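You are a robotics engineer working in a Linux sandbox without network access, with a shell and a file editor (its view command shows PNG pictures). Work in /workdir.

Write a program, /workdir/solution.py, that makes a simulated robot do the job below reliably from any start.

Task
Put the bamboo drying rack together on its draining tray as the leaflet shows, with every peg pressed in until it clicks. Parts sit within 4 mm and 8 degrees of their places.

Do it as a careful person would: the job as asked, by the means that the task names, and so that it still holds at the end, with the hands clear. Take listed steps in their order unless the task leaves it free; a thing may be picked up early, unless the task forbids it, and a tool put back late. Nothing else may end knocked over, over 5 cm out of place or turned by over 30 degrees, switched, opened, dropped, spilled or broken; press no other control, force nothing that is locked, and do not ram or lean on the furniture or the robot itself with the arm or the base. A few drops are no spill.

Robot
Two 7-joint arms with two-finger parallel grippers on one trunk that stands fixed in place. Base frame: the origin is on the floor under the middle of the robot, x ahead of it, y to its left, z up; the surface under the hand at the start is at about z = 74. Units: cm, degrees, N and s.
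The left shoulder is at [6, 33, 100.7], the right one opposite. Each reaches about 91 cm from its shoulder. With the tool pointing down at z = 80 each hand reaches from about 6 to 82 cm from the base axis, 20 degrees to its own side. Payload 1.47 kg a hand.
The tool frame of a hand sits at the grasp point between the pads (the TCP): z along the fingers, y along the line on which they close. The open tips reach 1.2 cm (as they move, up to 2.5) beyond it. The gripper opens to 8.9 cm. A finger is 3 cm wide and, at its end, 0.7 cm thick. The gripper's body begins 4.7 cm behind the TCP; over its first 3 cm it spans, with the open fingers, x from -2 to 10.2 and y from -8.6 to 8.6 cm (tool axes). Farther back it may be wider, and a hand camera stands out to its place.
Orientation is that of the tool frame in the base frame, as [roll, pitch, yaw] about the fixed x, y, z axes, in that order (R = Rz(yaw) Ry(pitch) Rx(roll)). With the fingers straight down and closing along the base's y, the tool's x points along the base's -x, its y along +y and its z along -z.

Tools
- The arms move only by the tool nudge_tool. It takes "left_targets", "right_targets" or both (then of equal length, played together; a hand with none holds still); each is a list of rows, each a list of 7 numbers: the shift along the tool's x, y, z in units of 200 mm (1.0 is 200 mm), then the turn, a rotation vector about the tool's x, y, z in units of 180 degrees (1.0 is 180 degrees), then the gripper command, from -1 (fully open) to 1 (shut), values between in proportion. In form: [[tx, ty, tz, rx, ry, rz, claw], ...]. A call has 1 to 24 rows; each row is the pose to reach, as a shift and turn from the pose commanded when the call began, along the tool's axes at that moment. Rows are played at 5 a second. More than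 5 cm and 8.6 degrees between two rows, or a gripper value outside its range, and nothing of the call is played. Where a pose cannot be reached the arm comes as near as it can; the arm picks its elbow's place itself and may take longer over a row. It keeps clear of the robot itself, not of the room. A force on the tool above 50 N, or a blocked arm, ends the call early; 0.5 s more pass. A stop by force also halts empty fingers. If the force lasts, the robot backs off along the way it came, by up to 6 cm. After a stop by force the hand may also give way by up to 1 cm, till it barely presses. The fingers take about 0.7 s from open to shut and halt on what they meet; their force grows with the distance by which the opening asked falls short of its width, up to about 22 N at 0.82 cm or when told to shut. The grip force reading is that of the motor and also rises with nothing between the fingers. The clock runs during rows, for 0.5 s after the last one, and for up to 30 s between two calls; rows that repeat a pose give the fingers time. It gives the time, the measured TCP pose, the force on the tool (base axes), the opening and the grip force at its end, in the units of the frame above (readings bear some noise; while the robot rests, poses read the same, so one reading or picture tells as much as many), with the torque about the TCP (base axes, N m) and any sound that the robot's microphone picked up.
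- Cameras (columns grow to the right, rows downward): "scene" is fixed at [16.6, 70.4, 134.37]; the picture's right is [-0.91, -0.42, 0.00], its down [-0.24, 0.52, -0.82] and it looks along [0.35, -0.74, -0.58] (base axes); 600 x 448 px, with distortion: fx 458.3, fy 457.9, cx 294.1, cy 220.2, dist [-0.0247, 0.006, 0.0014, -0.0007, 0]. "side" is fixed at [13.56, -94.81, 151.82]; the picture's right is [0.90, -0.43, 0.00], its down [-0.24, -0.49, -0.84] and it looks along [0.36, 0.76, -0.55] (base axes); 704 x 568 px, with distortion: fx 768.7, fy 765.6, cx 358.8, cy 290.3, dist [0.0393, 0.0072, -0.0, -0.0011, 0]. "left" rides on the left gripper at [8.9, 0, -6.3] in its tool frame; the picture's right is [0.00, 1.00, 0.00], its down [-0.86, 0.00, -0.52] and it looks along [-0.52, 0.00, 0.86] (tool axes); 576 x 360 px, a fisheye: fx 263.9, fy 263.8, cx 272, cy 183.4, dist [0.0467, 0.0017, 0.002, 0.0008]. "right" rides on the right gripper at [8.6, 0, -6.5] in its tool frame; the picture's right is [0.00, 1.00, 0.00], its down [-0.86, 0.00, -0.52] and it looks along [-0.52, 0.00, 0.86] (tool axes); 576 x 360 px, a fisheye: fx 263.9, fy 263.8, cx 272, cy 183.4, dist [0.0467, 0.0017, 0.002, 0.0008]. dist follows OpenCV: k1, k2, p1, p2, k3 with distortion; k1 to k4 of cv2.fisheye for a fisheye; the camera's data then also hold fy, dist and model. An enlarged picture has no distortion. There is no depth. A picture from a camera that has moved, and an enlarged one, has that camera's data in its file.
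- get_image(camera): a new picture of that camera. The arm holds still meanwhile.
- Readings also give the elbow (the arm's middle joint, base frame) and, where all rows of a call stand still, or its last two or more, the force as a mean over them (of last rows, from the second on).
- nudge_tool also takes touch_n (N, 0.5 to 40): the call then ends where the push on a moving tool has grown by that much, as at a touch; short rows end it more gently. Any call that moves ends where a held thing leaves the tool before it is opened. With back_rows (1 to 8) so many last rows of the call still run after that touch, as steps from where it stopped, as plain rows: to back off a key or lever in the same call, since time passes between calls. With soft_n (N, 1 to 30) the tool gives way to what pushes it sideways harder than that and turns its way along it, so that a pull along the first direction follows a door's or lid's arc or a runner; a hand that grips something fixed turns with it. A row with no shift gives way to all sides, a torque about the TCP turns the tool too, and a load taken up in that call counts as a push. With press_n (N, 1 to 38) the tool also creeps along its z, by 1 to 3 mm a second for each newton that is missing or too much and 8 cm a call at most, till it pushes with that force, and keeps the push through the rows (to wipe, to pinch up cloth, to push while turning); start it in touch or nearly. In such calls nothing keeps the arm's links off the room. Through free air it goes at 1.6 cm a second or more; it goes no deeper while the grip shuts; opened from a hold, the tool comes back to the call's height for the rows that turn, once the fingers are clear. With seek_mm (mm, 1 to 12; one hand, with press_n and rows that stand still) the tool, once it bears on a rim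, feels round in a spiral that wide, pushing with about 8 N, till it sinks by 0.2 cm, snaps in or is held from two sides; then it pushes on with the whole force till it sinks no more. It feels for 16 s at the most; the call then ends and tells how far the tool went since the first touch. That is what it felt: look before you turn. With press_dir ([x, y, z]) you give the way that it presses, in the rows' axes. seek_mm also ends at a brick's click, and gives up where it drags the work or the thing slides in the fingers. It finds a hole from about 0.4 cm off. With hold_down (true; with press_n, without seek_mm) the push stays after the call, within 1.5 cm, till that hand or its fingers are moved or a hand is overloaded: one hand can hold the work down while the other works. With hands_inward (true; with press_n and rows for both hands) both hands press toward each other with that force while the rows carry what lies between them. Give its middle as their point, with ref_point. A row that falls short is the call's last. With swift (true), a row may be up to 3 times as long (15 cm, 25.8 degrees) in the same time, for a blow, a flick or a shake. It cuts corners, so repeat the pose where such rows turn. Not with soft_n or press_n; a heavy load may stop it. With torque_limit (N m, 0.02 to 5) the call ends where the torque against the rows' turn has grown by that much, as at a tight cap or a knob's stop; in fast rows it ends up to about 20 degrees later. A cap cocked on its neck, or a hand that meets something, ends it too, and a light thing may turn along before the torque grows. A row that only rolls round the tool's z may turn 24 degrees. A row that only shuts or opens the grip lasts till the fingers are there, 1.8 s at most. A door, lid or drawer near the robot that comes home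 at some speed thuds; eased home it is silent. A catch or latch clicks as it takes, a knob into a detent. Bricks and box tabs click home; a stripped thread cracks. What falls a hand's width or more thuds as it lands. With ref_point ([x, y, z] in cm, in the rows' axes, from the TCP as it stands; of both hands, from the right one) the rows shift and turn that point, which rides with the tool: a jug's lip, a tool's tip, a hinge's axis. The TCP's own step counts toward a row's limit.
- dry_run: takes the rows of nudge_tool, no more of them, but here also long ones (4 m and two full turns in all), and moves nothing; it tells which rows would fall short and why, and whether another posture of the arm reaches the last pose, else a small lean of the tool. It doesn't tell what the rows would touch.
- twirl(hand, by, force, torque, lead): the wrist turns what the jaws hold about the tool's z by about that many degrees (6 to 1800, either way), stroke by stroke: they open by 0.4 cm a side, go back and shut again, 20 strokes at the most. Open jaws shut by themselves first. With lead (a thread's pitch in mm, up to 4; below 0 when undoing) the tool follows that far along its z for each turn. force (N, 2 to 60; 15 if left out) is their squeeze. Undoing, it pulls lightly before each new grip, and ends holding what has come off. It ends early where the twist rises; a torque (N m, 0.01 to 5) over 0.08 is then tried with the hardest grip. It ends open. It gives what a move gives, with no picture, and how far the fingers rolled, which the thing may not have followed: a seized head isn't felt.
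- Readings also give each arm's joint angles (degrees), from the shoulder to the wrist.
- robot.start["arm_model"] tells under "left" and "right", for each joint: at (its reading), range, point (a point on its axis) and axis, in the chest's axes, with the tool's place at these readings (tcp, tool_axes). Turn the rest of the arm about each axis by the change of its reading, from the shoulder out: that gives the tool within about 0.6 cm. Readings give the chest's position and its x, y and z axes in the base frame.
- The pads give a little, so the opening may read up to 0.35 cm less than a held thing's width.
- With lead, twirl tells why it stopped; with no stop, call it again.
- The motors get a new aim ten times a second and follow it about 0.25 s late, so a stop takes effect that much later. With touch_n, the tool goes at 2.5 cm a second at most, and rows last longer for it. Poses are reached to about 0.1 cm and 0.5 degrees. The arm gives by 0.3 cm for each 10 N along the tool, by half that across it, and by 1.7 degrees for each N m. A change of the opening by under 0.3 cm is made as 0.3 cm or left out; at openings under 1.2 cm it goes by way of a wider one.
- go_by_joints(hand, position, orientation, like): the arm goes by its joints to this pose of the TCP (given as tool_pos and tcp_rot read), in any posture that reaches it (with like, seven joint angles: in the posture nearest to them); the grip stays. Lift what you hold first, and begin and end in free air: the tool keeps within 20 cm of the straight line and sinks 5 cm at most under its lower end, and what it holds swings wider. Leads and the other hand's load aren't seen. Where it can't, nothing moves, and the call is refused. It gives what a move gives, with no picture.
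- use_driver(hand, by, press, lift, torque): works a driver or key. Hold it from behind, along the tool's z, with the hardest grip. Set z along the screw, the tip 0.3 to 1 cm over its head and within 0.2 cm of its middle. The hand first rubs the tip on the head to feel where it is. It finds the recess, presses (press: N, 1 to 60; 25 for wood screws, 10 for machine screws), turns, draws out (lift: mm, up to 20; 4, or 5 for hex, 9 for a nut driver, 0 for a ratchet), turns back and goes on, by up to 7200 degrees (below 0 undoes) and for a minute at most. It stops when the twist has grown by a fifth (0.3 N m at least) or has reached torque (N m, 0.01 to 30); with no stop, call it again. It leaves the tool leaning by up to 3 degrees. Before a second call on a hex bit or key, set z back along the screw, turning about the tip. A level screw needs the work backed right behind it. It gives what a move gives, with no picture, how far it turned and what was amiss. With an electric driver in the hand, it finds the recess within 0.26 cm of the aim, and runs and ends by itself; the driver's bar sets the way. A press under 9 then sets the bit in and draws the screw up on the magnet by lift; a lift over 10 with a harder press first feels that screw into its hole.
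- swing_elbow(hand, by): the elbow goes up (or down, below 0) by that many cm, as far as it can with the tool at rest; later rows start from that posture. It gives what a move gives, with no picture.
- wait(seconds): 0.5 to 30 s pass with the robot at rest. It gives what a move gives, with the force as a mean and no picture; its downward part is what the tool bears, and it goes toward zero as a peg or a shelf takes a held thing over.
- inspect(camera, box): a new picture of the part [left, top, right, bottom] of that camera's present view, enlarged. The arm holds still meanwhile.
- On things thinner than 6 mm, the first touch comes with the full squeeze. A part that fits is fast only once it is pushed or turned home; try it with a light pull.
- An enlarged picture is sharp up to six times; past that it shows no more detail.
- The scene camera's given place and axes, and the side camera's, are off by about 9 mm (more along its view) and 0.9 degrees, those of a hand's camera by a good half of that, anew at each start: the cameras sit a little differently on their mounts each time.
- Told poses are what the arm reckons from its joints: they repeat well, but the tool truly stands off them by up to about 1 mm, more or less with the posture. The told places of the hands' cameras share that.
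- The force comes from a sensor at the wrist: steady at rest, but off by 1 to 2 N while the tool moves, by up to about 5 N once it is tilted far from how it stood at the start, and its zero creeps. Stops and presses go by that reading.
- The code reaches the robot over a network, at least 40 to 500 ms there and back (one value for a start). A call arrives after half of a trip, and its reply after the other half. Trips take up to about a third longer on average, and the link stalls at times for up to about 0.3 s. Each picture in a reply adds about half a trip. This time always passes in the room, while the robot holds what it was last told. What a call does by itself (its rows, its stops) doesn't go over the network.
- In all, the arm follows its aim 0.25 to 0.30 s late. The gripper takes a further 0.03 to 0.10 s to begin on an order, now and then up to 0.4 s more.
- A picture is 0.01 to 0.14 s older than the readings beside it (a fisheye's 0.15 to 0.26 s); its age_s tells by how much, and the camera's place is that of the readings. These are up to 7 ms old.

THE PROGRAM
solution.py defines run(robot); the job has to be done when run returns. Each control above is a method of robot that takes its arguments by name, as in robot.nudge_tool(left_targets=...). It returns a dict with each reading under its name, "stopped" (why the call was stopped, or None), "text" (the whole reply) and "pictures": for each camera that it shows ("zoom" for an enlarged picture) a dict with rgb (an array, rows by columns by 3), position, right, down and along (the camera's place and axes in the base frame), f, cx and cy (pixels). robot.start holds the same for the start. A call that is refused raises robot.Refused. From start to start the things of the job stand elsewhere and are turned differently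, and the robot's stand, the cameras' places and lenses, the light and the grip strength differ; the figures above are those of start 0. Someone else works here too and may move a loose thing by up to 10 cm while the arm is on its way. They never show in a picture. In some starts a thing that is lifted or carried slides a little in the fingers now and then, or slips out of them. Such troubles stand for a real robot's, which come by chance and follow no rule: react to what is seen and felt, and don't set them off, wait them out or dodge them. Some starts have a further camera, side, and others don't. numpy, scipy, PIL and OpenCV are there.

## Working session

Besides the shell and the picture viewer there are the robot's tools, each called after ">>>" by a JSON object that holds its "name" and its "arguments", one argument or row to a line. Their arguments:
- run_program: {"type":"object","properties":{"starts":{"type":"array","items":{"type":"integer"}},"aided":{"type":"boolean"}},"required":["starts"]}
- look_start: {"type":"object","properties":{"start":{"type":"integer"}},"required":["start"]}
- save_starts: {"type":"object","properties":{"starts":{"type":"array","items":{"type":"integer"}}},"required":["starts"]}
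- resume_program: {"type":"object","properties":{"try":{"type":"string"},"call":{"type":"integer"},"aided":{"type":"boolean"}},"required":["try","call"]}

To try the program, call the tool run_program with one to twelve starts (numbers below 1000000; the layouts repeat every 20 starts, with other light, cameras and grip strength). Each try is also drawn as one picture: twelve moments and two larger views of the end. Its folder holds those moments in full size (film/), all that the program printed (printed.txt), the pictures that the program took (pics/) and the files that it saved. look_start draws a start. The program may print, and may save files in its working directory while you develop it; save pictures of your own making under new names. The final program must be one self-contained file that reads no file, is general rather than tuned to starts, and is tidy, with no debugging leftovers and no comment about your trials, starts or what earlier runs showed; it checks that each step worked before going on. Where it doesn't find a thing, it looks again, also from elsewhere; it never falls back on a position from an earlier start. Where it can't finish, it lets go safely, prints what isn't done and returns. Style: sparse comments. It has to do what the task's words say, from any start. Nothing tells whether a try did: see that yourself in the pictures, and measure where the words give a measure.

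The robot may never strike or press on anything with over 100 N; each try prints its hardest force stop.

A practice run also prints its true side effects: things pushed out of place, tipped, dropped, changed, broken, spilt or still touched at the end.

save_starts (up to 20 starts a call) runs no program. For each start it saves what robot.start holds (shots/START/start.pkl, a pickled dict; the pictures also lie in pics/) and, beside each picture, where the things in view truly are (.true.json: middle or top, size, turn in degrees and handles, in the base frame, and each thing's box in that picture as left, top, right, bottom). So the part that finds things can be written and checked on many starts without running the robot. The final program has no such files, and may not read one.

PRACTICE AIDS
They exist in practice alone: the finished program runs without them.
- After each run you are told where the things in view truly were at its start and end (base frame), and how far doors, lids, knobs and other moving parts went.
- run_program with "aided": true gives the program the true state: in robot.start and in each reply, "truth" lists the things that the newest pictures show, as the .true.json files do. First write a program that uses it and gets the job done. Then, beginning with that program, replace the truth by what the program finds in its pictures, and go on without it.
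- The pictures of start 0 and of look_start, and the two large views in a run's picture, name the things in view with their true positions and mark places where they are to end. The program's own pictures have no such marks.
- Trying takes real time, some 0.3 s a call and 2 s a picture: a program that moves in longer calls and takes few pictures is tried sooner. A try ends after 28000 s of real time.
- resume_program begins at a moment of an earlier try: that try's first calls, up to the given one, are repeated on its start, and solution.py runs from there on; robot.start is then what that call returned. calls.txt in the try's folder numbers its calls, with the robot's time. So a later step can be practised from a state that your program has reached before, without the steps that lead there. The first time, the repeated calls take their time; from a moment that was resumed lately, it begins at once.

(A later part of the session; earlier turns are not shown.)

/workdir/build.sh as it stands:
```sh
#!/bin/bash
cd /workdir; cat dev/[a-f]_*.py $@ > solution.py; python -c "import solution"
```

```bash
cd /workdir; cat dev/f_job.py dev/z_debug.py
```

```text
# ---------------------------------------------------------------- the job

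KIT = {RAIL: 2, SLAT: 4, SHELF: 1, PEG: 8, CUP: 1}
BLOCK_TOP = TABLE + 1.9


class Slot:
    """A place in the rack, in the tray's frame, with the slots that it rests on."""

    def __init__(self, name, shape, pose, depth, bearers=()):
        self.name, self.shape, self.pose, self.depth, self.bearers = name, shape, pose, depth, bearers
        self.thing = None

    def goal(self, tray):
        pose = tray.pose @ self.pose
        under = [slot.thing for slot in self.bearers]
        if self.shape in (SLAT, SHELF):
            far, near = (apply(rail.pose, (self.pose[0, 3], 0, 0)) for rail in under)
            return flat(*(far + near)[:2] / 2, pose[2, 3], np.degrees(np.arctan2(*(far - near)[1::-1])))
        if self.shape.round:
            holes = apply(under[0].pose, [(k * HOLE_X * (self.shape is PEG), 0, 0) for k in (-1, 1)])
            return flat(*min(holes[:, :2], key=lambda hole: np.linalg.norm(hole - pose[:2, 3])), pose[2, 3])
        return pose


def leaflet_slots():
    rails = [Slot(f"{name} rail", RAIL, flat(0, y, FLOOR + 1.6), 1.15) for name, y in (("far", RAIL_Y), ("near", -RAIL_Y))]
    slats = [Slot(f"slat {i + 1}", SLAT, flat(x, 0, FLOOR + 2.8, 90), 1.4, rails) for i, x in enumerate(NOTCH_X)]
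    shelf = Slot("cup shelf", SHELF, flat(SHELF_X, 0, FLOOR + 2.6, 90), 1.4, rails)
    pegs = [Slot(f"{name} peg of {slat.name}", PEG, flat(x, y, FLOOR + 3.8 - TENON + PEG_LENGTH / 2), TENON, [slat])
            for slat, x in zip(slats, NOTCH_X) for name, y in (("far", HOLE_X), ("near", -HOLE_X))]
    return rails + slats + [shelf] + pegs + [Slot("cup", CUP, flat(SHELF_X, 0, FLOOR + CUP_LENGTH / 2), 3.4, [shelf])]


def overlap(a, b):
    return distance_to(apply(a.pose, a.shape.skin), b.pose, b.shape.boxes) < -0.2


NONE = (0, 1)  # no span to try along an axis


class Job:
    def __init__(self, robot):
        self.robot = robot
        self.arms = [Arm(robot, "left"), Arm(robot, "right")]
        self.busy = self.load = self.tray = self.block = None
        self.fixtures, self.parts, self.missing = [], [], []
        self.slots = leaflet_slots()

    @property
    def things(self):
        return self.fixtures + self.parts

    def use(self, arm):
        if self.busy not in (None, arm):
            self.busy.park()
        self.busy = arm

    def note(self, *args):
        pass

    # -------- finding things

    def look_from(self, arm, eye, target, heading):
        self.use(arm)
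        arm.opening = OPEN
        arm.move(arm.facing_down_at(eye, target, heading))
        return arm.look()

    def first_sight(self, arm):
        """The tray as this hand's camera shows it before its mount is known."""
        for x, y, heading in ((46, 14, 25), (54, 4, 60), (50, -4, 25), (52, 22, 90)):
            view = self.look_from(arm, (x, y * arm.sign, TABLE + 35), (x + 10, (y - 4) * arm.sign, TABLE),
                                  heading * arm.sign)
            arm.camera.table = view.learn_colours()
            for pose in search([view], TRAY, np.eye(4), (40, 86, -24, 24), 3):
                tray = Thing(TRAY, pose)
                fit([view], [tray], sigma=np.array([1, 1, 1, 2, 2, 5]), reaches=(8, 6, 4, 3, 2))
                share, count = support([view], tray)
                if share > 0.8 and count > 100:
                    return view, Thing(TRAY, flat(*tray.place[:2], TABLE, yaw_of(tray.pose) % 180 - 180))
        raise Trouble("the tray is not to be seen")

    def calibrate(self, arm):
        """Looks at the tray from all sides and learns from it how the camera sits on the hand."""
        view, tray = self.first_sight(arm)
        views = [view]
        for eye, target, heading in (((-4, 3, 34), (-4, 15, 0), 95), ((2, 10, 32), (-2, 10, 0), 165),
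                                     ((-6, 29, 32), (-4, 11, 0), 255)):
            fit(views, [tray], camera=arm.camera, reaches=(12, 9, 6, 4, 3, 2))
            eye, target = tray.place + np.array([eye, target]) * (1, arm.sign, 1)
            views.append(self.look_from(arm, eye, target, heading * arm.sign))
        fit(views, [tray], camera=arm.camera, reaches=(12, 9, 6, 4, 3, 2, 1.5, 1.5))
        for view in views:
            view.mask_fingers()
        self.tray = tray
        return views

    def find(self, views, shape, count, area, rest=None, level=TABLE):
        """Adds up to `count` things of this shape that are not yet known."""
        rest = shape.rests[0] if rest is None else rest
        trials = [Thing(shape, pose) for pose in search(views, shape, rest, area, 2 * KIT[shape] + 4, level)]
        found = []
        while len(found) < count:
            trials = [t for t in trials if not any(overlap(t, other) for other in self.parts)]
            for trial in trials:
                fit(views, [trial], self.things, reaches=(3, 2, 1.5))
            scored = [(support(views, t, self.things), t) for t in trials]
            scored = [(share, t) for (share, n), t in scored if share > (0.55 if shape is PEG else 0.72) and n > 40]
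            if not scored:
                break
            best = max(scored, key=lambda pair: pair[0])[1]
            trials.remove(best)
            if not any(overlap(best, other) for other in self.parts):
                found.append(best)
                self.parts.append(best)
                self.note('found', shape.name, best.pose, max(pair[0] for pair in scored))
        return found

    def locate_block(self):
        spots = np.array([t.place[:2] for t in self.parts if t.shape is PEG and not t.placed and t.pose[2, 2] > 0.9])
        if len(spots) == KIT[PEG]:
            along = np.linalg.svd(spots - spots.mean(0))[2][0]
            self.fixtures[2:] = [Thing(BLOCK, flat(*spots.mean(0), (TABLE + BLOCK_TOP) / 2,
                                                   np.degrees(np.arctan2(along[1], along[0]))))]

    def survey(self):
        for arm in self.arms:
            arm.park()
        right, left = (self.calibrate(arm) for arm in self.arms[::-1])
        x, y, _ = self.tray.place
        leaflet = Thing(LEAFLET, flat(x + 21, y + 3, TABLE + 0.55, -90) @ frame(rotvec=(60, 0, 0)))
        slide_in(left + right, leaflet, [], [(9, 0.6), (18, 2), NONE, NONE, NONE, (12, 2)], margin=0.7)
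        fit(left + right, [leaflet], reaches=(8, 6, 4, 3, 2))
        self.fixtures = [self.tray, leaflet]
        for shape, views, low, high in ((PEG, right, -42, 8), (CUP, right, -42, 8), (SHELF, left, -8, 42),
                                        (RAIL, left + right, -42, 42), (SLAT, left, -8, 42)):
            found = self.find(views, shape, KIT[shape], (x - 30, x + 26, y + low, y + high),
                              level=BLOCK_TOP - TENON if shape is PEG else TABLE)
            self.missing += [Thing(shape, flat(x, y + (low + high) / 2, TABLE))] * (KIT[shape] - len(found))
        self.locate_block()

    def viewpoints(self, target):
        """Poses of one hand from which to see the target from several sides."""
        arm = min(self.arms, key=lambda a: np.linalg.norm(a.shoulder - target) - 6 * (a is self.busy))
        points = skins(self.things)
        back = unit((arm.shoulder - target) * (1, 1, 0))
        ahead = np.degrees(np.arctan2(back[1], back[0]))
        for heading in ahead + np.array([0, 110, -110, 55, -55]):
            side = flat(0, 0, 0, heading)[:3, 0]
            for pull in (0, 5, 10, 15, 20):
                tool = arm.facing_down_at(target + 27 * UP - 7 * side + pull * back, target + 7 * side, heading)
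                if strain(arm, [tool]) < 5 and clearance(points, tool, OPEN) > 2.5:
                    yield arm, tool
                    break

    def recover(self):
        """Looks for the parts that are not where they were."""
        while self.missing:
            lost = self.missing.pop()
            shape, (x, y, _) = lost.shape, lost.place
            views, found = [], False
            for arm, tool in self.viewpoints(np.array([x, y, TABLE])):
                self.use(arm)
                arm.opening = OPEN
                self.travel(arm, tool)
                views.append(self.observe(arm))
                if len(views) > 1:
                    levels = [TABLE, TABLE + FLOOR]
                    ways = [(rest, level) for rest in shape.rests + shape.spills for level in levels]
                    ways = [(shape.rests[0], BLOCK_TOP - TENON)] * (shape is PEG) + ways
                    found = any(self.find(views, shape, 1, (x - 20, x + 20, y - 20, y + 20), *way) for way in ways)
                if found:
                    break
            if not found:
                self.note('LOST', shape.name)
        self.locate_block()

    def lose(self, thing):
        self.parts.remove(thing)
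        self.missing.append(thing)
        for slot in self.slots:
            if slot.thing is thing:
                slot.thing = None

    def track(self, views, thing, sigma):
        """Fits a thing to the pictures. True if it is there, False if not, None if they can't tell."""
        others = [t for t in self.things if t is not thing]
        if support(views, thing, others)[1] < 25:
            return None
        trial = Thing(thing.shape, thing.pose)
        fit(views, [trial], others, sigma, reaches=(5, 3, 2, 1.5))
        share, count = support(views, trial, others)
        if share < 0.75 and not thing.placed:
            second = Thing(thing.shape, thing.pose)
            slide_in(views, second, others, [(1.2, 0.15), (1.2, 0.15), NONE, NONE, NONE, NONE if thing.shape.round else (4, 1)])
            fit(views, [second], others, sigma, reaches=(3, 2, 1.5))
            if support(views, second, others)[0] > share + 0.1:
                trial = second
                share, count = support(views, trial, others)
        self.note('observe', thing, trial, share, count)
        if share < (0.3 if thing.shape.round else 0.5):
            return False
        thing.pose = trial.pose
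        return True

    def observe(self, arm, earlier=()):
        """Takes a picture and brings the things near the hand up to date."""
        view = arm.look()
        views = [*earlier, view]
        near = [t for t in self.parts if t is not self.load and np.linalg.norm(t.place - view.eye) < 34]
        rack = [self.tray] + [t for t in self.parts if t.placed]
        if np.linalg.norm(self.tray.place - view.eye) < 34 and sum(support(views, t, self.things)[1] for t in rack) > 60:
            before = Thing(TRAY, self.tray.pose)
            fit(views, rack, self.things, np.array([0.2, 0.2, 0.05, 0.01, 0.01, 0.3]), reaches=(6, 4, 3, 2))
            self.note('observe', before, self.tray, *support(views, self.tray, self.things))
        for thing in near:
            sigma = np.array([0.06, 0.06, 0.01, 0.02, 0.02, 0.3] if thing.placed else [0.3, 0.3, 0.02, 0.05, 0.05, 1.5])
            thing.seen = self.track(views, thing, sigma)
            if thing.seen is False and not (thing.placed and thing.shape is PEG):
                self.lose(thing)
        return view

    # -------- moving things

    def travel(self, arm, goal):
        """Goes to the goal, only as high as is needed to clear everything on the way."""
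        load = self.load
        points = skins([t for t in self.things if t is not load])
        boxes = hand_boxes(arm.width if load else arm.opening)
        level = max(arm.aim[2, 3], goal[2, 3], 0 if load else TABLE + 15)
        for z in np.arange(level, level + 20, 1.5):
            goals = [raised(arm.aim, z - arm.aim[2, 3]), raised(goal, z - goal[2, 3]), goal]
            steps = [step for step in arm.route(goals[:2], 2.0) if step[2, 3] > z - 0.01]
            if all(distance_to(points, step, boxes) > 1.2
                   and not (load and distance_to(points, step @ load.offset, load.shape.boxes) < 1.2) for step in steps):
                break
        goals = [g for g, before in zip(goals, [arm.aim] + goals) if max(gap(g, before)) > 0.01] or [goal]
        arrived = arm.move(*goals)
        self.check_load(arm)
        if not arrived:
            raise Trouble("the arm did not get there")

    def check_load(self, arm):
        if self.load:
            self.load.pose = arm.pose @ self.load.offset
            if arm.width < 0.6:
                self.lose(self.load)
                self.load = None
                raise Trouble("the part slipped out")

    def choose(self, slot):
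        best = None
        for thing in self.parts:
            if thing.shape is slot.shape and not thing.placed and thing.pose[2, 2] > 0.9:
                best = plan_move(self.arms, thing, slot.goal(self.tray), self.things, best.cost if best else 60) or best
        if best is None:
            raise Trouble("no part for it can be reached")
        return best

    def pick(self, plan):
        arm, thing = plan.arm, plan.thing
        self.use(arm)
        arm.opening = OPEN
        tool = plan.pick @ plan.grasp.tool
        self.travel(arm, backed_off(tool, 8))
        before = thing.pose
        self.observe(arm)
        if self.missing or not thing.seen:
            raise Trouble("a part is not where it was")
        tool = thing.pose @ inv(before) @ tool if not thing.shape.round else shifted(tool, thing.place - before[:3, 3])
        arm.opening = plan.pick_opening
        arm.move(backed_off(tool, 3.5), stride=1.2)
        if not arm.move(tool, stride=0.5, touch_n=6):
            raise Trouble("the fingers met something")
        arm.grip(0)
        if abs(arm.width - plan.grasp.width) > 0.4:
            arm.grip(plan.pick_opening)
            raise Trouble("the fingers did not close on the part")
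        # The pads centre the part and square it; along them it stays where it was.
        thing.offset = inv(plan.grasp.tool)
        thing.offset[[0, 2], 3] = apply(inv(arm.pose), thing.place)[[0, 2]]
        self.load = thing

    def inspect_load(self, arm, view):
        """Finds how the part lies in the fingers."""
        thing, axes = self.load, arm.pose[:3, :3]
        before = Thing(thing.shape, thing.pose)
        others = [t for t in self.things if t is not thing]
        fit([view], [thing], others, np.array([0.08, 0.08, 0.03, 0.2, 0.5, 0.2]), axes, (6, 4, 3, 2, 1.5))
        self.note('held', before, thing, *support([view], thing, others))
        slid = Thing(thing.shape, before.pose)
        pads = apply(arm.pose, (0, 0, 1.2))
        slide_in([view], slid, others, [(1.5, 0.15), NONE, (1.5, 0.15), NONE, (20, 2), NONE], axes, pads, 0.12)
        fit([view], [slid], others, np.array([0.3, 0.08, 0.3, 0.2, 3, 0.2]), axes, (6, 4, 3, 2, 1.5))
        self.note('held', before, slid, *support([view], slid, others), 'loose')
        if support([view], slid, others)[0] > support([view], thing, others)[0] + 0.15:
            thing.pose = slid.pose
        thing.offset = inv(arm.pose) @ thing.pose

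    def press_peg(self, arm, seat):
        down = (-arm.aim[2, :3]).tolist()
        arm.clicked = False
        arm.play([arm.aim] * 4, press_n=10, seek_mm=4, press_dir=down)
        if arm.pose[2, 3] - seat[2, 3] > TENON - 0.15:
            return False
        for _ in range(7):
            if arm.clicked or arm.force[2] > 30 or arm.pose[2, 3] < seat[2, 3] - 0.6:
                break
            aim = raised(arm.aim, -0.5)
            arm.play([raised(arm.aim, -0.25), aim, aim])
            arm.aim = aim
        self.note('pressed', arm.clicked, arm.force)
        return True

    def place(self, plan, slot):
        arm, thing = plan.arm, plan.thing
        variant = inv(slot.goal(self.tray)) @ plan.place
        self.travel(arm, raised(plan.place @ inv(thing.offset), slot.depth + (7 if thing.shape is RAIL else 1.8)))
        for attempt in range(4):
            self.inspect_load(arm, self.observe(arm))
            goal = slot.goal(self.tray)
            tool = goal @ variant @ inv(thing.offset)
            if thing.shape.round:
                tool = frame(rotvec=swing(thing.pose[:3, 2], UP)) @ arm.pose
                tool[:3, 3] = goal[:3, 3] - tool[:3, :3] @ thing.offset[:3, 3]
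            arm.move(raised(tool, slot.depth + 0.3), stride=2)
            self.check_load(arm)
            if thing.shape is PEG:
                seated = self.press_peg(arm, tool)
            else:
                arm.move(raised(tool, -0.25), stride=0.15, touch_n=6)
                seated = arm.pose[2, 3] - tool[2, 3] < 0.2
            self.note('short', arm.pose[2, 3] - tool[2, 3], arm.pose[:3, 3] - tool[:3, 3])
            if seated:
                break
            arm.move(raised(tool, slot.depth + 1.8))
            self.check_load(arm)
        thing.pose = slot.goal(self.tray)
        thing.placed, slot.thing, self.load = True, thing, None
        arm.opening = plan.place_opening
        arm.aim = arm.pose
        arm.grip(plan.place_opening)
        arm.move(backed_off(arm.aim, 4))
        arm.opening = OPEN
        arm.move(backed_off(arm.aim, 4), stride=1.5)
        self.observe(arm)

    def fill(self, slot):
        self.recover()
        plan = self.choose(slot)
        self.pick(plan)
        self.place(plan, slot)

    def assemble(self):
        tries = dict.fromkeys(self.slots, 0)
        while True:
            ready = [s for s in self.slots if not s.thing and tries[s] < 3 and all(b.thing for b in s.bearers)]
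            if not ready:
                return
            tries[ready[0]] += 1
            try:
                self.fill(ready[0])
            except Trouble:
                if self.load:
                    raise
                self.busy.move(backed_off(self.busy.aim, 6))


def run(robot):
    job = Job(robot)
    try:
        job.survey()
        job.assemble()
    except Trouble as trouble:
        print("Stopped:", trouble)
    job.use(None)
    undone = [slot.name for slot in job.slots if not slot.thing]
    print("Not done: " + ", ".join(undone) if undone else "The rack is assembled.")


# ======== development logging (not part of the final program)
import pickle, time, traceback
_LOG = []; _LOOKS = []; _JOB = [None]
def _r(v, n=2): return np.round(np.asarray(v, float), n).tolist()
def _e(T): return _r(np.r_[T[:3, 3], rotvec_of(T)])
def say(*a): _LOG.append(' '.join(map(str, a)))
class _Robot:
    def __init__(self, robot): self.r = robot; self.start = robot.start; self.Refused = robot.Refused; self.n = 0
    def __getattr__(self, name):
        f = getattr(self.r, name)
        def call(**kw):
            try: reply = f(**kw)
            except self.Refused as e: say('REFUSED', name, e); raise
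            self.n += 1
            side = 'left' if 'left_targets' in kw or kw.get('hand') == 'left' else 'right'
            if name == 'get_image' and reply.get('heard'): say('  HEARD', reply['heard'])
            if name != 'get_image':
                o = {k: v for k, v in kw.items() if not k.endswith('targets') and k not in ('press_dir', 'like', 'position', 'orientation')}
                keep = [l for l in reply['text'].split('\n') if not l.startswith(('left_', 'right_', 'time', 'chest')) and 'joints allow' not in l]
                say(f"  #{self.n} t{reply['time']:.0f} {side[0]} {len(kw.get(side+'_targets', []))}r {o or ''} p{reply[side+'_tool_pos']} F{reply[side+'_ft_force']} w{reply[side+'_width']} g{reply[side+'_grip_force']:.0f} J{_r(reply[side+'_joint angles'],0)}", ' | '.join(keep))
            return reply
        return call
_look = Arm.look
def _look2(self):
    v = _look(self); j = _JOB[0]
    _LOOKS.append(dict(side=self.side, pic=dict(v.lens), tool=v.tool, width=self.width, error=self.camera.error.copy(), table=self.camera.table, n=self.robot.n,
                       things=[(t.shape.name, t.pose.copy(), t.placed) for t in j.things]))
    say(f'  #{self.robot.n} look {len(_LOOKS)-1}')
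    return v
Arm.look = _look2
def _note(self, kind, *a):
    if kind in ('observe', 'held'):
        old, new, share, count = a[:4]
        axes = self.busy.pose[:3, :3] if kind == 'held' else np.eye(3)
        say(f'   {kind} {old.shape.name} at {_r(new.place)} d{_r(np.r_[(new.place-old.place)@axes, rotvec_of(new.pose@inv(old.pose))@axes])} s{share:.2f}/{count}', *a[4:])
    else: say('  ', kind, *[_e(x) if isinstance(x, np.ndarray) and x.shape == (4, 4) else _r(x) if isinstance(x, (float, np.floating, np.ndarray)) else x for x in a])
Job.note = _note
def _wrap(name, before=None, after=None):
    f = getattr(Job, name)
    def g(self, *a, **k):
        if before: say(before(self, *a, **k))
        try: out = f(self, *a, **k)
        except Trouble as t:
            if not hasattr(t, 'said'): t.said = 1; say(f'TROUBLE in {name}: {t}'); _EVENTS.append(f'#{self.robot.n} {name}: {t}')
            raise
        if after: say(after(self, out))
        return out
    setattr(Job, name, g)
_EVENTS = []
def _plan(p):
    o = ''.join('(%.1f %d ln%d)' % (*p.arm.reach(P @ p.grasp.tool), angle_between((P @ p.grasp.tool)[:3, 2], -UP)) for P in (p.pick, p.place))
    return f" plan {p.arm.side} {p.thing.shape.name} {_r(p.thing.place,1)} c{p.cost:.1f} x{apply(p.grasp.tool,(0,0,2.4))[0]:.1f} {o} o{p.pick_opening:.1f}/{p.place_opening:.1f}"
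_wrap('fill', lambda j, s: f'== {s.name}')
_wrap('pick', lambda j, p: _plan(p)); _wrap('place'); _wrap('travel'); _wrap('choose')
_wrap('survey', None, lambda j, o: 'SURVEY ' + '; '.join(f'{t.shape.name} {_r(t.place[:2])} {yaw_of(t.pose):.0f}' for t in j.things) + ' cams ' + str([(_e(a.camera.error), _r(a.camera.table)) for a in j.arms]))
_init = Job.__init__
def _init2(self, robot): _JOB[0] = self; _init(self, robot)
Job.__init__ = _init2
_run = run
def run(robot):
    t0 = time.time()
    try: _run(_Robot(robot))
    except Exception: say(traceback.format_exc()); print(traceback.format_exc()[-600:])
    open('log.txt', 'w').write('\n'.join(_LOG) + '\n')
    for l in _LOOKS: l['pic']['rgb'] = cv2.imencode('.png', np.asarray(l['pic']['rgb']))[1]
    pickle.dump(_LOOKS, open('looks.pkl', 'wb'))
    print(f'real {time.time()-t0:.0f}s', '; '.join(_EVENTS)[:700])
```

```bash
cd /workdir; ./build.sh dev/z_debug.py; cat dev/dbg.py
```

```text
import pickle, os, sys, time, glob, json
os.environ['OPENBLAS_NUM_THREADS']='1'
for f in sorted(glob.glob('/workdir/dev/[a-f]_*.py')): exec(compile(open(f).read(),f,'exec'))
np.set_printoptions(precision=3,suppress=True,linewidth=200)
def draw(view,things,scale=2,fingers=False,gain=1.0,text=None):
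    im=cv2.resize(np.clip(view.lens['rgb'][:,:,::-1]*float(gain),0,255).astype(np.uint8),None,fx=scale,fy=scale,interpolation=cv2.INTER_CUBIC)
    for t in things:
        P,N,off,w=match_edges(view,t,things,2)
        for uv,o,ww in zip(view.project(P),off,w):
            cv2.circle(im,tuple(int(round(((a+.5)*scale-.5)*8)) for a in uv),8,(0,255,0) if ww>.2 and abs(o)<1.2 else (0,0,255),-1,cv2.LINE_AA,3)
    if fingers:
        for lo,hi in view.fingers:
            for ax in range(3):
                for a,b in itertools.product((0,1),(0,1)):
                    P=np.zeros((12,3)); o=[i for i in range(3) if i!=ax]; P[:,ax]=np.linspace(lo[ax],hi[ax],12); P[:,o[0]]=(lo,hi)[a][o[0]]; P[:,o[1]]=(lo,hi)[b][o[1]]
                    cv2.polylines(im,[((view.project(apply(view.tool,P))+.5)*scale).astype(np.int32)],False,(255,0,255),1)
    if text: cv2.putText(im,text,(8,22),0,.7,(255,255,0),2)
    return im
def sheet(ims,cols,name='/workdir/tmp/a.png'):
    ims=list(ims)
    while len(ims)%cols: ims.append(ims[0]*0)
    cv2.imwrite(name,np.vstack([np.hstack(ims[i:i+cols]) for i in range(0,len(ims),cols)]))
def xyy(t): return np.r_[t.place,yaw_of(t.pose)].round(2)
def truth(s):
    out={}
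    for f in glob.glob(f'/workdir/shots/{s%20}/pics/*.true.json'):
        for t in json.load(open(f))['things']: out[(t['name'],tuple(t['centre']))]=t
    res=[]
    for t in out.values():
        sh={'notched rail':RAIL,'drilled slat':SLAT,'cup shelf':SHELF,'chopstick cup':CUP,'bamboo peg':PEG}.get(t['name'])
        if sh is None: continue
        z={RAIL:75.6,SLAT:75,SHELF:74.8,CUP:79,PEG:79.15}[sh]
        res.append(Thing(sh,flat(*t['centre'][:2],z,t['yaw']+(90 if sh in (SLAT,SHELF) else 0))))
    return res
def load_survey(path):
    log=pickle.load(open(path,'rb'))['log']; out={}
    for side in ('left','right'):
        cam=Camera(); V=[View(p,cam,T,w) for sd,T,p,w in log if sd==side]; cam.table=V[0].learn_colours(); out[side]=V
    return out
def err(T): return np.r_[T[:3,3],rotvec_of(T)].round(2)
def calibrated(path):
    S=load_survey(path)
    for side,V in S.items():
        cam=V[0].camera
        t=Thing(TRAY,search(V[:1],TRAY,np.eye(4),(45,82,-18,18),1)[0]); 
        fit(V[:1],[t],sigma=np.array([1,1,1,2,2,5]),reaches=(8,6,4,3,2))
        x,y=t.place[:2]; t.pose=flat(x,y,74,yaw_of(t.pose))
        for k in (1,2,3,4): fit(V[:k],[t],camera=cam,reaches=(12,9,6,4,3,2))
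        fit(V,[t],camera=cam,reaches=(2,1.5,1.5))
        for v in V: v.mask_fingers()
    return S,t
def nearest(tr,t):
    c=[x for x in tr if x.shape is t.shape]
    if not c: return None
    b=min(c,key=lambda x:np.linalg.norm(x.place-t.place))
    per=t.shape.period
    return np.r_[t.place-b.place,0 if t.shape.round else (yaw_of(t.pose)-yaw_of(b.pose)+per/2)%per-per/2].round(2)
class Zoom(View):
    def project(self,points):
        pose,lens=self.pose,self.lens; d=(points-pose[:3,3])@pose[:3,:3]
        return np.stack([lens['cx']+lens['f']*d[...,0]/np.maximum(d[...,2],.1),lens['cy']+lens['f']*d[...,1]/np.maximum(d[...,2],.1)],-1)

def ortho(V,z=74,x=(28,100),y=(-50,50),k=5):
    X,Y=np.meshgrid(np.arange(x[1],x[0],-1/k),np.arange(y[1],y[0],-1/k),indexing='ij'); P=np.dstack([X,Y,0*X+z]); out=[]
    for v in V:
        uv=v.project(P); im=sample(np.float32(v.lens['rgb'][:,:,::-1]),uv); im[sample(v.clear,uv)<.99]=np.nan; out.append(im)
    import warnings
    with warnings.catch_warnings():
        warnings.simplefilter('ignore'); im=np.nan_to_num(np.nanmedian(out,0)).astype(np.uint8)
    for a in range(-50,110,10):
        if x[0]<a<x[1]: cv2.putText(im,str(a),(0,int((x[1]-a)*k)),0,.35,(255,255,0),1); im[int((x[1]-a)*k),::4]=(255,255,0)
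        if y[0]<a<y[1]: cv2.putText(im,str(a),(int((y[1]-a)*k),10),0,.35,(255,255,0),1); im[::4,int((y[1]-a)*k)]=(255,255,0)
    return im
class FakeRobot:
    def __init__(self,k): self.start=pickle.load(open(f'/workdir/shots/{k%20}/start.pkl','rb'))
def nominal_slots(tray):
    T=tray.pose
    S=[(RAIL,T@flat(0,y,FLOOR+1.6)) for y in (6,-6)]+[(SLAT,T@flat(x,0,FLOOR+2.8,90)) for x in NOTCH_X]+[(SHELF,T@flat(SHELF_X,0,FLOOR+2.6,90))]
    S+=[(PEG,T@flat(x,y,FLOOR+3.8+3.25)) for x in NOTCH_X for y in (3,-3)]+[(CUP,T@flat(SHELF_X,0,FLOOR+5))]
    return S
def describe(p):
    o=[]
    for P in (p.pick,p.place):
        T=P@p.grasp.tool; o.append('(%.1f %d ln%d)'%(*p.arm.reach(T),angle_between(T[:3,2],-UP)))
    return f"{p.thing.shape.name[:5]} {p.arm.side[0]} c{p.cost:.1f} x{apply(p.grasp.tool,(0,0,2.4))[0]:.0f} "+''.join(o)+f" o{p.pick_opening-p.grasp.width:.1f}/{p.place_opening-p.grasp.width:.1f}"
SHAPES={s.name:s for s in (TRAY,RAIL,SLAT,SHELF,PEG,CUP,LEAFLET,BLOCK)}
_looks={}
def look(run,i):
    if run not in _looks: _looks[run]=pickle.load(open(f'/workdir/runs/{run}/looks.pkl','rb'))
    l=_looks[run][i]; pic=dict(l['pic']); pic['rgb']=cv2.imdecode(pic['rgb'],1)
    c=Camera(); c.error=l['error']; c.table=l['table']
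    ts=[]
    for n,p,pl in l['things']: t=Thing(SHAPES[n],p.copy()); t.placed=pl; ts.append(t)
    return View(pic,c,l['tool'],l['width']),ts
def crop(im,scale,box): return im[box[1]*scale:box[3]*scale,box[0]*scale:box[2]*scale]
```

>>> {"name": "run_program", "arguments": {
  "starts": [100,101,102,104,109,115]
}}

```text
start 100: the program ran to its end; ended at 172 s after 69 calls; force stops 0; side effects: dr slat2 is still touched; picture: runs/010_start100/film.png
truly, at the start (base frame, cm): notched rail middle [38.6, -1.6, 75.6], turned -85.0 degrees; notched rail middle [45.3, 3.5, 75.6], turned -81.0 degrees; drilled slat middle [40.7, 29.5, 75.0], turned -1.0 degrees; drilled slat middle [46.4, 28.0, 75.0], turned -3.0 degrees; drilled slat middle [52.5, 25.6, 75.0], turned 4.0 degrees; drilled slat middle [57.8, 26.6, 75.0], turned 2.0 degrees; cup shelf middle [69.3, 24.1, 74.8], turned -84.0 degrees; chopstick cup middle [76.6, -10.1, 79.0], turned -35.0 degrees; bamboo peg middle [49.9, -25.7, 79.1], turned -81.0 degrees; bamboo peg middle [50.6, -30.2, 79.1], turned -81.0 degrees; bamboo peg middle [54.3, -25.0, 79.1], turned -81.0 degrees; bamboo peg middle [55.0, -29.5, 79.1], turned -81.0 degrees; bamboo peg middle [58.6, -24.3, 79.1], turned -81.0 degrees; bamboo peg middle [59.3, -28.7, 79.1], turned -81.0 degrees; bamboo peg middle [62.9, -23.6, 79.1], turned -81.0 degrees; bamboo peg middle [63.7, -28.0, 79.1], turned -81.0 degrees
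truly, at the end (base frame, cm): notched rail middle [54.1, 0.9, 76.6], turned -90.0 degrees; notched rail middle [66.1, 1.3, 76.0], turned -90.0 degrees; drilled slat middle [40.7, 29.5, 75.0], turned -1.0 degrees; drilled slat middle [46.4, 28.0, 75.0], turned -3.0 degrees; drilled slat middle [60.2, 11.9, 80.5], turned 90.0 degrees; drilled slat middle [57.8, 26.6, 75.0], turned 2.0 degrees; cup shelf middle [69.3, 24.1, 74.8], turned -84.0 degrees; chopstick cup middle [76.6, -10.1, 79.0], turned -35.0 degrees; bamboo peg middle [49.9, -25.7, 79.1], turned -81.0 degrees; bamboo peg middle [50.6, -30.2, 79.1], turned -81.0 degrees; bamboo peg middle [54.3, -25.0, 79.1], turned -81.0 degrees; bamboo peg middle [55.0, -29.5, 79.1], turned -81.0 degrees; bamboo peg middle [58.6, -24.3, 79.1], turned -81.0 degrees; bamboo peg middle [59.3, -28.7, 79.1], turned -81.0 degrees; bamboo peg middle [62.9, -23.6, 79.1], turned -81.0 degrees; bamboo peg middle [63.7, -28.0, 79.1], turned -81.0 degrees
py", line 1217, in fill
    self.place(plan, slot)
    ~~~~~~~~~~^^^^^^^^^^^^
  File "solution.py", line 1287, in g
    try: out = f(self, *a, **k)
               ~^^^^^^^^^^^^^^^
  File "solution.py", line 1186, in place
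    goal = slot.goal(self.tray)
  File "solution.py", line 882, in goal
    far, near = (apply(rail.pose, (self.pose[0, 3], 0, 0)) for rail in under)
    ^^^^^^^^^
  File "solution.py", line 882, in <genexpr>
    far, near = (apply(rail.pose, (self.pose[0, 3], 0, 0)) for rail in under)
                       ^^^^^^^^^
AttributeError: 'NoneType' object has no attribute 'pose'

real 235s

start 101: the program ran to its end; ended at 504 s after 213 calls; force stops 0; side effects: none; picture: runs/010_start101/film.png
truly, at the start (base frame, cm): notched rail middle [35.1, -1.4, 75.6], turned -90.0 degrees; notched rail middle [41.0, -0.1, 75.6], turned -83.0 degrees; drilled slat middle [37.0, 26.7, 75.0], turned 1.0 degrees; drilled slat middle [41.6, 23.3, 75.0], turned 1.0 degrees; drilled slat middle [45.4, 31.1, 75.0], turned -3.0 degrees; drilled slat middle [52.3, 26.8, 75.0], turned -6.0 degrees; cup shelf middle [64.6, 27.4, 74.8], turned 42.0 degrees; chopstick cup middle [68.7, -4.5, 79.0], turned -94.0 degrees; bamboo peg middle [50.1, -17.0, 79.1], turned -120.0 degrees; bamboo peg middle [47.8, -20.9, 79.1], turned -120.0 degrees; bamboo peg middle [53.9, -19.3, 79.1], turned -120.0 degrees; bamboo peg middle [51.6, -23.1, 79.1], turned -120.0 degrees; bamboo peg middle [57.7, -21.5, 79.1], turned -120.0 degrees; bamboo peg middle [55.4, -25.4, 79.1], turned -120.0 degrees; bamboo peg middle [61.5, -23.7, 79.1], turned -120.0 degrees; bamboo peg middle [59.2, -27.6, 79.1], turned -120.0 degrees
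truly, at the end (base frame, cm): notched rail middle [49.1, 1.2, 76.0], turned -90.0 degrees; notched rail middle [61.1, 1.2, 76.0], turned -90.0 degrees; drilled slat middle [55.1, 11.9, 77.2], turned 90.0 degrees; drilled slat middle [41.7, 22.4, 75.0], turned 0.0 degrees; drilled slat middle [55.1, 3.0, 77.2], turned -90.0 degrees; drilled slat middle [55.0, 7.4, 77.2], turned 90.0 degrees; cup shelf middle [64.6, 27.4, 74.8], turned 42.0 degrees; chopstick cup middle [68.7, -4.5, 79.0], turned -94.0 degrees; bamboo peg middle [58.1, 11.8, 81.6], turned -90.0 degrees; bamboo peg middle [48.0, -20.9, 79.1], turned -121.0 degrees; bamboo peg middle [51.8, 7.5, 81.6], turned -99.0 degrees; bamboo peg middle [51.7, -23.1, 79.1], turned -121.0 degrees; bamboo peg middle [51.9, 12.0, 81.7], turned -99.0 degrees; bamboo peg middle [55.5, -25.4, 79.1], turned -121.0 degrees; bamboo peg middle [57.8, 7.5, 81.6], turned -98.0 degrees; bamboo peg middle [59.2, -27.7, 79.1], turned -121.0 degrees
Not done: near rail, slat 3, slat 4, cup shelf, far peg of slat 3, near peg of slat 3, far peg of slat 4, near peg of slat 4, cup
real 788s #91 travel: the part slipped out; #136 travel: the arm did not get there; #139 pick: a part is not where it was; #148 pick: the fingers met something; #153 pick: the fingers met something

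start 102: the program ran to its end; ended at 148 s after 48 calls; force stops 0; side effects: none; picture: runs/010_start102/film.png
truly, at the start (base frame, cm): notched rail middle [39.2, 6.4, 75.6], turned -81.0 degrees; notched rail middle [45.2, 4.0, 75.6], turned -90.0 degrees; drilled slat middle [39.7, 32.3, 75.0], turned 165.0 degrees; drilled slat middle [47.3, 35.1, 75.0], turned -6.0 degrees; drilled slat middle [52.7, 30.5, 75.0], turned 172.0 degrees; drilled slat middle [57.4, 32.1, 75.0], turned 0.0 degrees; cup shelf middle [69.6, 32.3, 74.8], turned 127.0 degrees; chopstick cup middle [64.8, -19.1, 79.0], turned -107.0 degrees; bamboo peg middle [40.0, -18.2, 79.1], turned -76.0 degrees; bamboo peg middle [41.1, -22.6, 79.1], turned -76.0 degrees; bamboo peg middle [44.3, -17.2, 79.1], turned -76.0 degrees; bamboo peg middle [45.4, -21.6, 79.1], turned -76.0 degrees; bamboo peg middle [48.6, -16.1, 79.1], turned -76.0 degrees; bamboo peg middle [49.6, -20.5, 79.1], turned -76.0 degrees; bamboo peg middle [52.8, -15.1, 79.1], turned -76.0 degrees; bamboo peg middle [53.9, -19.5, 79.1], turned -76.0 degrees
truly, at the end (base frame, cm): notched rail middle [39.2, 6.4, 75.6], turned -81.0 degrees; notched rail middle [66.2, 6.2, 76.0], turned -90.0 degrees; drilled slat middle [39.7, 32.3, 75.0], turned 165.0 degrees; drilled slat middle [47.3, 35.1, 75.0], turned -6.0 degrees; drilled slat middle [52.7, 30.5, 75.0], turned 172.0 degrees; drilled slat middle [57.4, 32.1, 75.0], turned 0.0 degrees; cup shelf middle [69.6, 32.3, 74.8], turned 127.0 degrees; chopstick cup middle [64.8, -19.1, 79.0], turned -107.0 degrees; bamboo peg middle [40.0, -18.2, 79.1], turned -76.0 degrees; bamboo peg middle [41.1, -22.6, 79.1], turned -76.0 degrees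; bamboo peg middle [44.3, -17.2, 79.1], turned -76.0 degrees; bamboo peg middle [45.4, -21.6, 79.1], turned -76.0 degrees; bamboo peg middle [48.6, -16.1, 79.1], turned -76.0 degrees; bamboo peg middle [49.6, -20.5, 79.1], turned -76.0 degrees; bamboo peg middle [52.8, -15.1, 79.1], turned -76.0 degrees; bamboo peg middle [53.9, -19.5, 79.1], turned -76.0 degrees
Not done: near rail, slat 1, slat 2, slat 3, slat 4, cup shelf, far peg of slat 1, near peg of slat 1, far peg of slat 2, near peg of slat 2, far peg of slat 3, near peg of slat 3, far peg of slat 4, near peg of slat 4, cup
real 206s #44 choose: no part for it can be reached; #45 choose: no part for it can be reached; #46 choose: no part for it can be reached

start 104: the program ran to its end; ended at 386 s after 143 calls; force stops 0; side effects: none; picture: runs/010_start104/film.png
truly, at the start (base frame, cm): notched rail middle [50.9, 6.2, 75.6], turned -84.0 degrees; notched rail middle [56.3, 8.4, 75.6], turned -86.0 degrees; drilled slat middle [50.3, 33.7, 75.0], turned 7.0 degrees; drilled slat middle [56.9, 35.3, 75.0], turned -10.0 degrees; drilled slat middle [62.9, 32.3, 75.0], turned -2.0 degrees; drilled slat middle [70.5, 31.3, 75.0], turned 6.0 degrees; cup shelf middle [78.7, 32.0, 74.8], turned 166.0 degrees; chopstick cup middle [81.3, -14.4, 79.0], turned -127.0 degrees; bamboo peg middle [57.2, -15.5, 79.1], turned -90.0 degrees; bamboo peg middle [57.2, -20.0, 79.1], turned -90.0 degrees; bamboo peg middle [61.6, -15.5, 79.1], turned -90.0 degrees; bamboo peg middle [61.6, -20.0, 79.1], turned -90.0 degrees; bamboo peg middle [66.0, -15.5, 79.1], turned -90.0 degrees; bamboo peg middle [66.0, -20.0, 79.1], turned -90.0 degrees; bamboo peg middle [70.4, -15.5, 79.1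], turned -90.0 degrees; bamboo peg middle [70.4, -20.0, 79.1], turned -90.0 degrees
truly, at the end (base frame, cm): notched rail middle [76.1, 6.2, 76.0], turned -90.0 degrees; notched rail middle [64.1, 6.2, 76.0], turned -90.0 degrees; drilled slat middle [70.3, 8.0, 77.6], turned 90.0 degrees; drilled slat middle [70.3, 16.8, 77.6], turned -90.0 degrees; drilled slat middle [62.9, 32.3, 75.0], turned -2.0 degrees; drilled slat middle [70.1, 12.4, 77.2], turned 90.0 degrees; cup shelf middle [78.7, 32.0, 74.8], turned 166.0 degrees; chopstick cup middle [81.3, -14.4, 79.0], turned -127.0 degrees; bamboo peg middle [57.2, -15.5, 79.1], turned -90.0 degrees; bamboo peg middle [57.2, -20.0, 79.1], turned -90.0 degrees; bamboo peg middle [61.6, -15.5, 79.1], turned -90.0 degrees; bamboo peg middle [61.6, -20.0, 79.1], turned -90.0 degrees; bamboo peg middle [66.0, -15.5, 79.1], turned -90.0 degrees; bamboo peg middle [66.0, -20.0, 79.1], turned -90.0 degrees; bamboo peg middle [70.4, -15.5, 79.1], turned -90.0 degrees; bamboo peg middle [70.4, -20.0, 79.1], turned -90.0 degrees
 *a, **k)
               ~^^^^^^^^^^^^^^^
  File "solution.py", line 1120, in choose
    best = plan_move(self.arms, thing, slot.goal(self.tray), self.things, best.cost if best else 60) or best
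                                       ~~~~~~~~~^^^^^^^^^^^
  File "solution.py", line 882, in goal
    far, near = (apply(rail.pose, (self.pose[0, 3], 0, 0)) for rail in under)
    ^^^^^^^^^
  File "solution.py", line 882, in <genexpr>
    far, near = (apply(rail.pose, (self.pose[0, 3], 0, 0)) for rail in under)
                       ^^^^^^^^^
AttributeError: 'NoneType' object has no attribute 'pose'

real 585s #116 pick: a part is not where it was; #127 pick: a part is not where it was

start 109: the program ran to its end; ended at 587 s after 232 calls; force stops 0; side effects: dr peg11 is still touched; picture: runs/010_start109/film.png
truly, at the start (base frame, cm): notched rail middle [44.2, -6.2, 75.6], turned -93.0 degrees; notched rail middle [51.5, -3.5, 75.6], turned -88.0 degrees; drilled slat middle [44.3, 19.5, 75.0], turned 12.0 degrees; drilled slat middle [51.2, 24.7, 75.0], turned 12.0 degrees; drilled slat middle [56.9, 21.5, 75.0], turned -1.0 degrees; drilled slat middle [63.3, 22.1, 75.0], turned 3.0 degrees; cup shelf middle [71.9, 23.4, 74.8], turned 4.0 degrees; chopstick cup middle [62.9, -35.0, 79.0], turned 116.0 degrees; bamboo peg middle [46.5, -23.0, 79.1], turned -90.0 degrees; bamboo peg middle [46.5, -27.5, 79.1], turned -90.0 degrees; bamboo peg middle [50.9, -23.0, 79.1], turned -90.0 degrees; bamboo peg middle [50.9, -27.5, 79.1], turned -90.0 degrees; bamboo peg middle [55.3, -23.0, 79.1], turned -90.0 degrees; bamboo peg middle [55.3, -27.5, 79.1], turned -90.0 degrees; bamboo peg middle [59.7, -23.0, 79.1], turned -90.0 degrees; bamboo peg middle [59.7, -27.5, 79.1], turned -90.0 degrees
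truly, at the end (base frame, cm): notched rail middle [71.1, -3.7, 76.0], turned -90.0 degrees; notched rail middle [59.2, -3.7, 76.0], turned -90.0 degrees; drilled slat middle [65.1, 2.7, 77.7], turned 92.0 degrees; drilled slat middle [65.2, 7.0, 77.2], turned 90.0 degrees; drilled slat middle [65.2, -1.8, 77.2], turned -90.0 degrees; drilled slat middle [60.8, 19.6, 74.9], turned -178.0 degrees; cup shelf middle [65.2, -12.5, 77.0], turned 90.0 degrees; chopstick cup middle [62.9, -35.0, 79.0], turned 116.0 degrees; bamboo peg middle [68.2, 6.9, 81.6], turned -69.0 degrees; bamboo peg middle [62.2, 7.0, 81.5], turned -29.0 degrees; bamboo peg middle [68.1, 2.2, 82.8], turned -93.0 degrees; bamboo peg middle [62.2, 2.7, 84.2], turned -57.0 degrees; bamboo peg middle [55.1, -23.0, 79.1], turned -90.0 degrees; bamboo peg middle [55.1, -27.5, 79.1], turned -90.0 degrees; bamboo peg middle [59.5, -23.0, 79.1], turned -90.0 degrees; bamboo peg middle [59.5, -27.5, 79.1], turned -90.0 degrees
^^
  File "solution.py", line 1287, in g
    try: out = f(self, *a, **k)
               ~^^^^^^^^^^^^^^^
  File "solution.py", line 1217, in fill
    self.place(plan, slot)
    ~~~~~~~~~~^^^^^^^^^^^^
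  File "solution.py", line 1287, in g
    try: out = f(self, *a, **k)
               ~^^^^^^^^^^^^^^^
  File "solution.py", line 1186, in place
    goal = slot.goal(self.tray)
  File "solution.py", line 885, in goal
    holes = apply(under[0].pose, [(k * HOLE_X * (self.shape is PEG), 0, 0) for k in (-1, 1)])
                  ^^^^^^^^^^^^^
AttributeError: 'NoneType' object has no attribute 'pose'

real 969s #29 travel: the part slipped out; #65 pick: the fingers met something; #68 pick: a part is not where it was; #111 travel: the part slipped out; #129 choose: no part for it can be reached; #130 choose: no part for it can be reached; #131 choose: no part for it can be reached; #138 travel: the part slipped out

start 115: the program ran to its end; ended at 153 s after 48 calls; force stops 0; side effects: none; picture: runs/010_start115/film.png
truly, at the start (base frame, cm): notched rail middle [50.8, -25.2, 75.6], turned -10.0 degrees; notched rail middle [39.0, 5.2, 75.6], turned -94.0 degrees; drilled slat middle [34.2, 33.0, 75.0], turned 1.0 degrees; drilled slat middle [37.9, 30.1, 75.0], turned 1.0 degrees; drilled slat middle [46.5, 36.2, 75.0], turned -174.0 degrees; drilled slat middle [51.0, 31.8, 75.0], turned 1.0 degrees; cup shelf middle [58.2, 32.6, 74.8], turned -180.0 degrees; chopstick cup middle [59.2, -14.3, 79.0], turned 48.0 degrees; bamboo peg middle [34.3, -12.7, 79.1], turned -96.0 degrees; bamboo peg middle [33.8, -17.2, 79.1], turned -96.0 degrees; bamboo peg middle [38.7, -13.2, 79.1], turned -96.0 degrees; bamboo peg middle [38.2, -17.7, 79.1], turned -96.0 degrees; bamboo peg middle [43.1, -13.7, 79.1], turned -96.0 degrees; bamboo peg middle [42.6, -18.2, 79.1], turned -96.0 degrees; bamboo peg middle [47.4, -14.2, 79.1], turned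 -96.0 degrees; bamboo peg middle [46.9, -18.7, 79.1], turned -96.0 degrees
truly, at the end (base frame, cm): notched rail middle [50.8, -25.2, 75.6], turned -10.0 degrees; notched rail middle [61.1, 6.2, 76.0], turned -90.0 degrees; drilled slat middle [34.2, 33.0, 75.0], turned 1.0 degrees; drilled slat middle [37.9, 30.1, 75.0], turned 1.0 degrees; drilled slat middle [46.5, 36.2, 75.0], turned -174.0 degrees; drilled slat middle [51.0, 31.8, 75.0], turned 1.0 degrees; cup shelf middle [58.2, 32.6, 74.8], turned -180.0 degrees; chopstick cup middle [59.2, -14.3, 79.0], turned 48.0 degrees; bamboo peg middle [34.3, -12.7, 79.1], turned -96.0 degrees; bamboo peg middle [33.8, -17.2, 79.1], turned -96.0 degrees; bamboo peg middle [38.7, -13.2, 79.1], turned -96.0 degrees; bamboo peg middle [38.2, -17.7, 79.1], turned -96.0 degrees; bamboo peg middle [43.1, -13.7, 79.1], turned -96.0 degrees; bamboo peg middle [42.6, -18.2, 79.1], turned -96.0 degrees; bamboo peg middle [47.4, -14.2, 79.1], turned -96.0 degrees; bamboo peg middle [46.9, -18.7, 79.1], turned -96.0 degrees
Not done: near rail, slat 1, slat 2, slat 3, slat 4, cup shelf, far peg of slat 1, near peg of slat 1, far peg of slat 2, near peg of slat 2, far peg of slat 3, near peg of slat 3, far peg of slat 4, near peg of slat 4, cup
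real 228s #44 choose: no part for it can be reached; #45 choose: no part for it can be reached; #46 choose: no part for it can be reached
```

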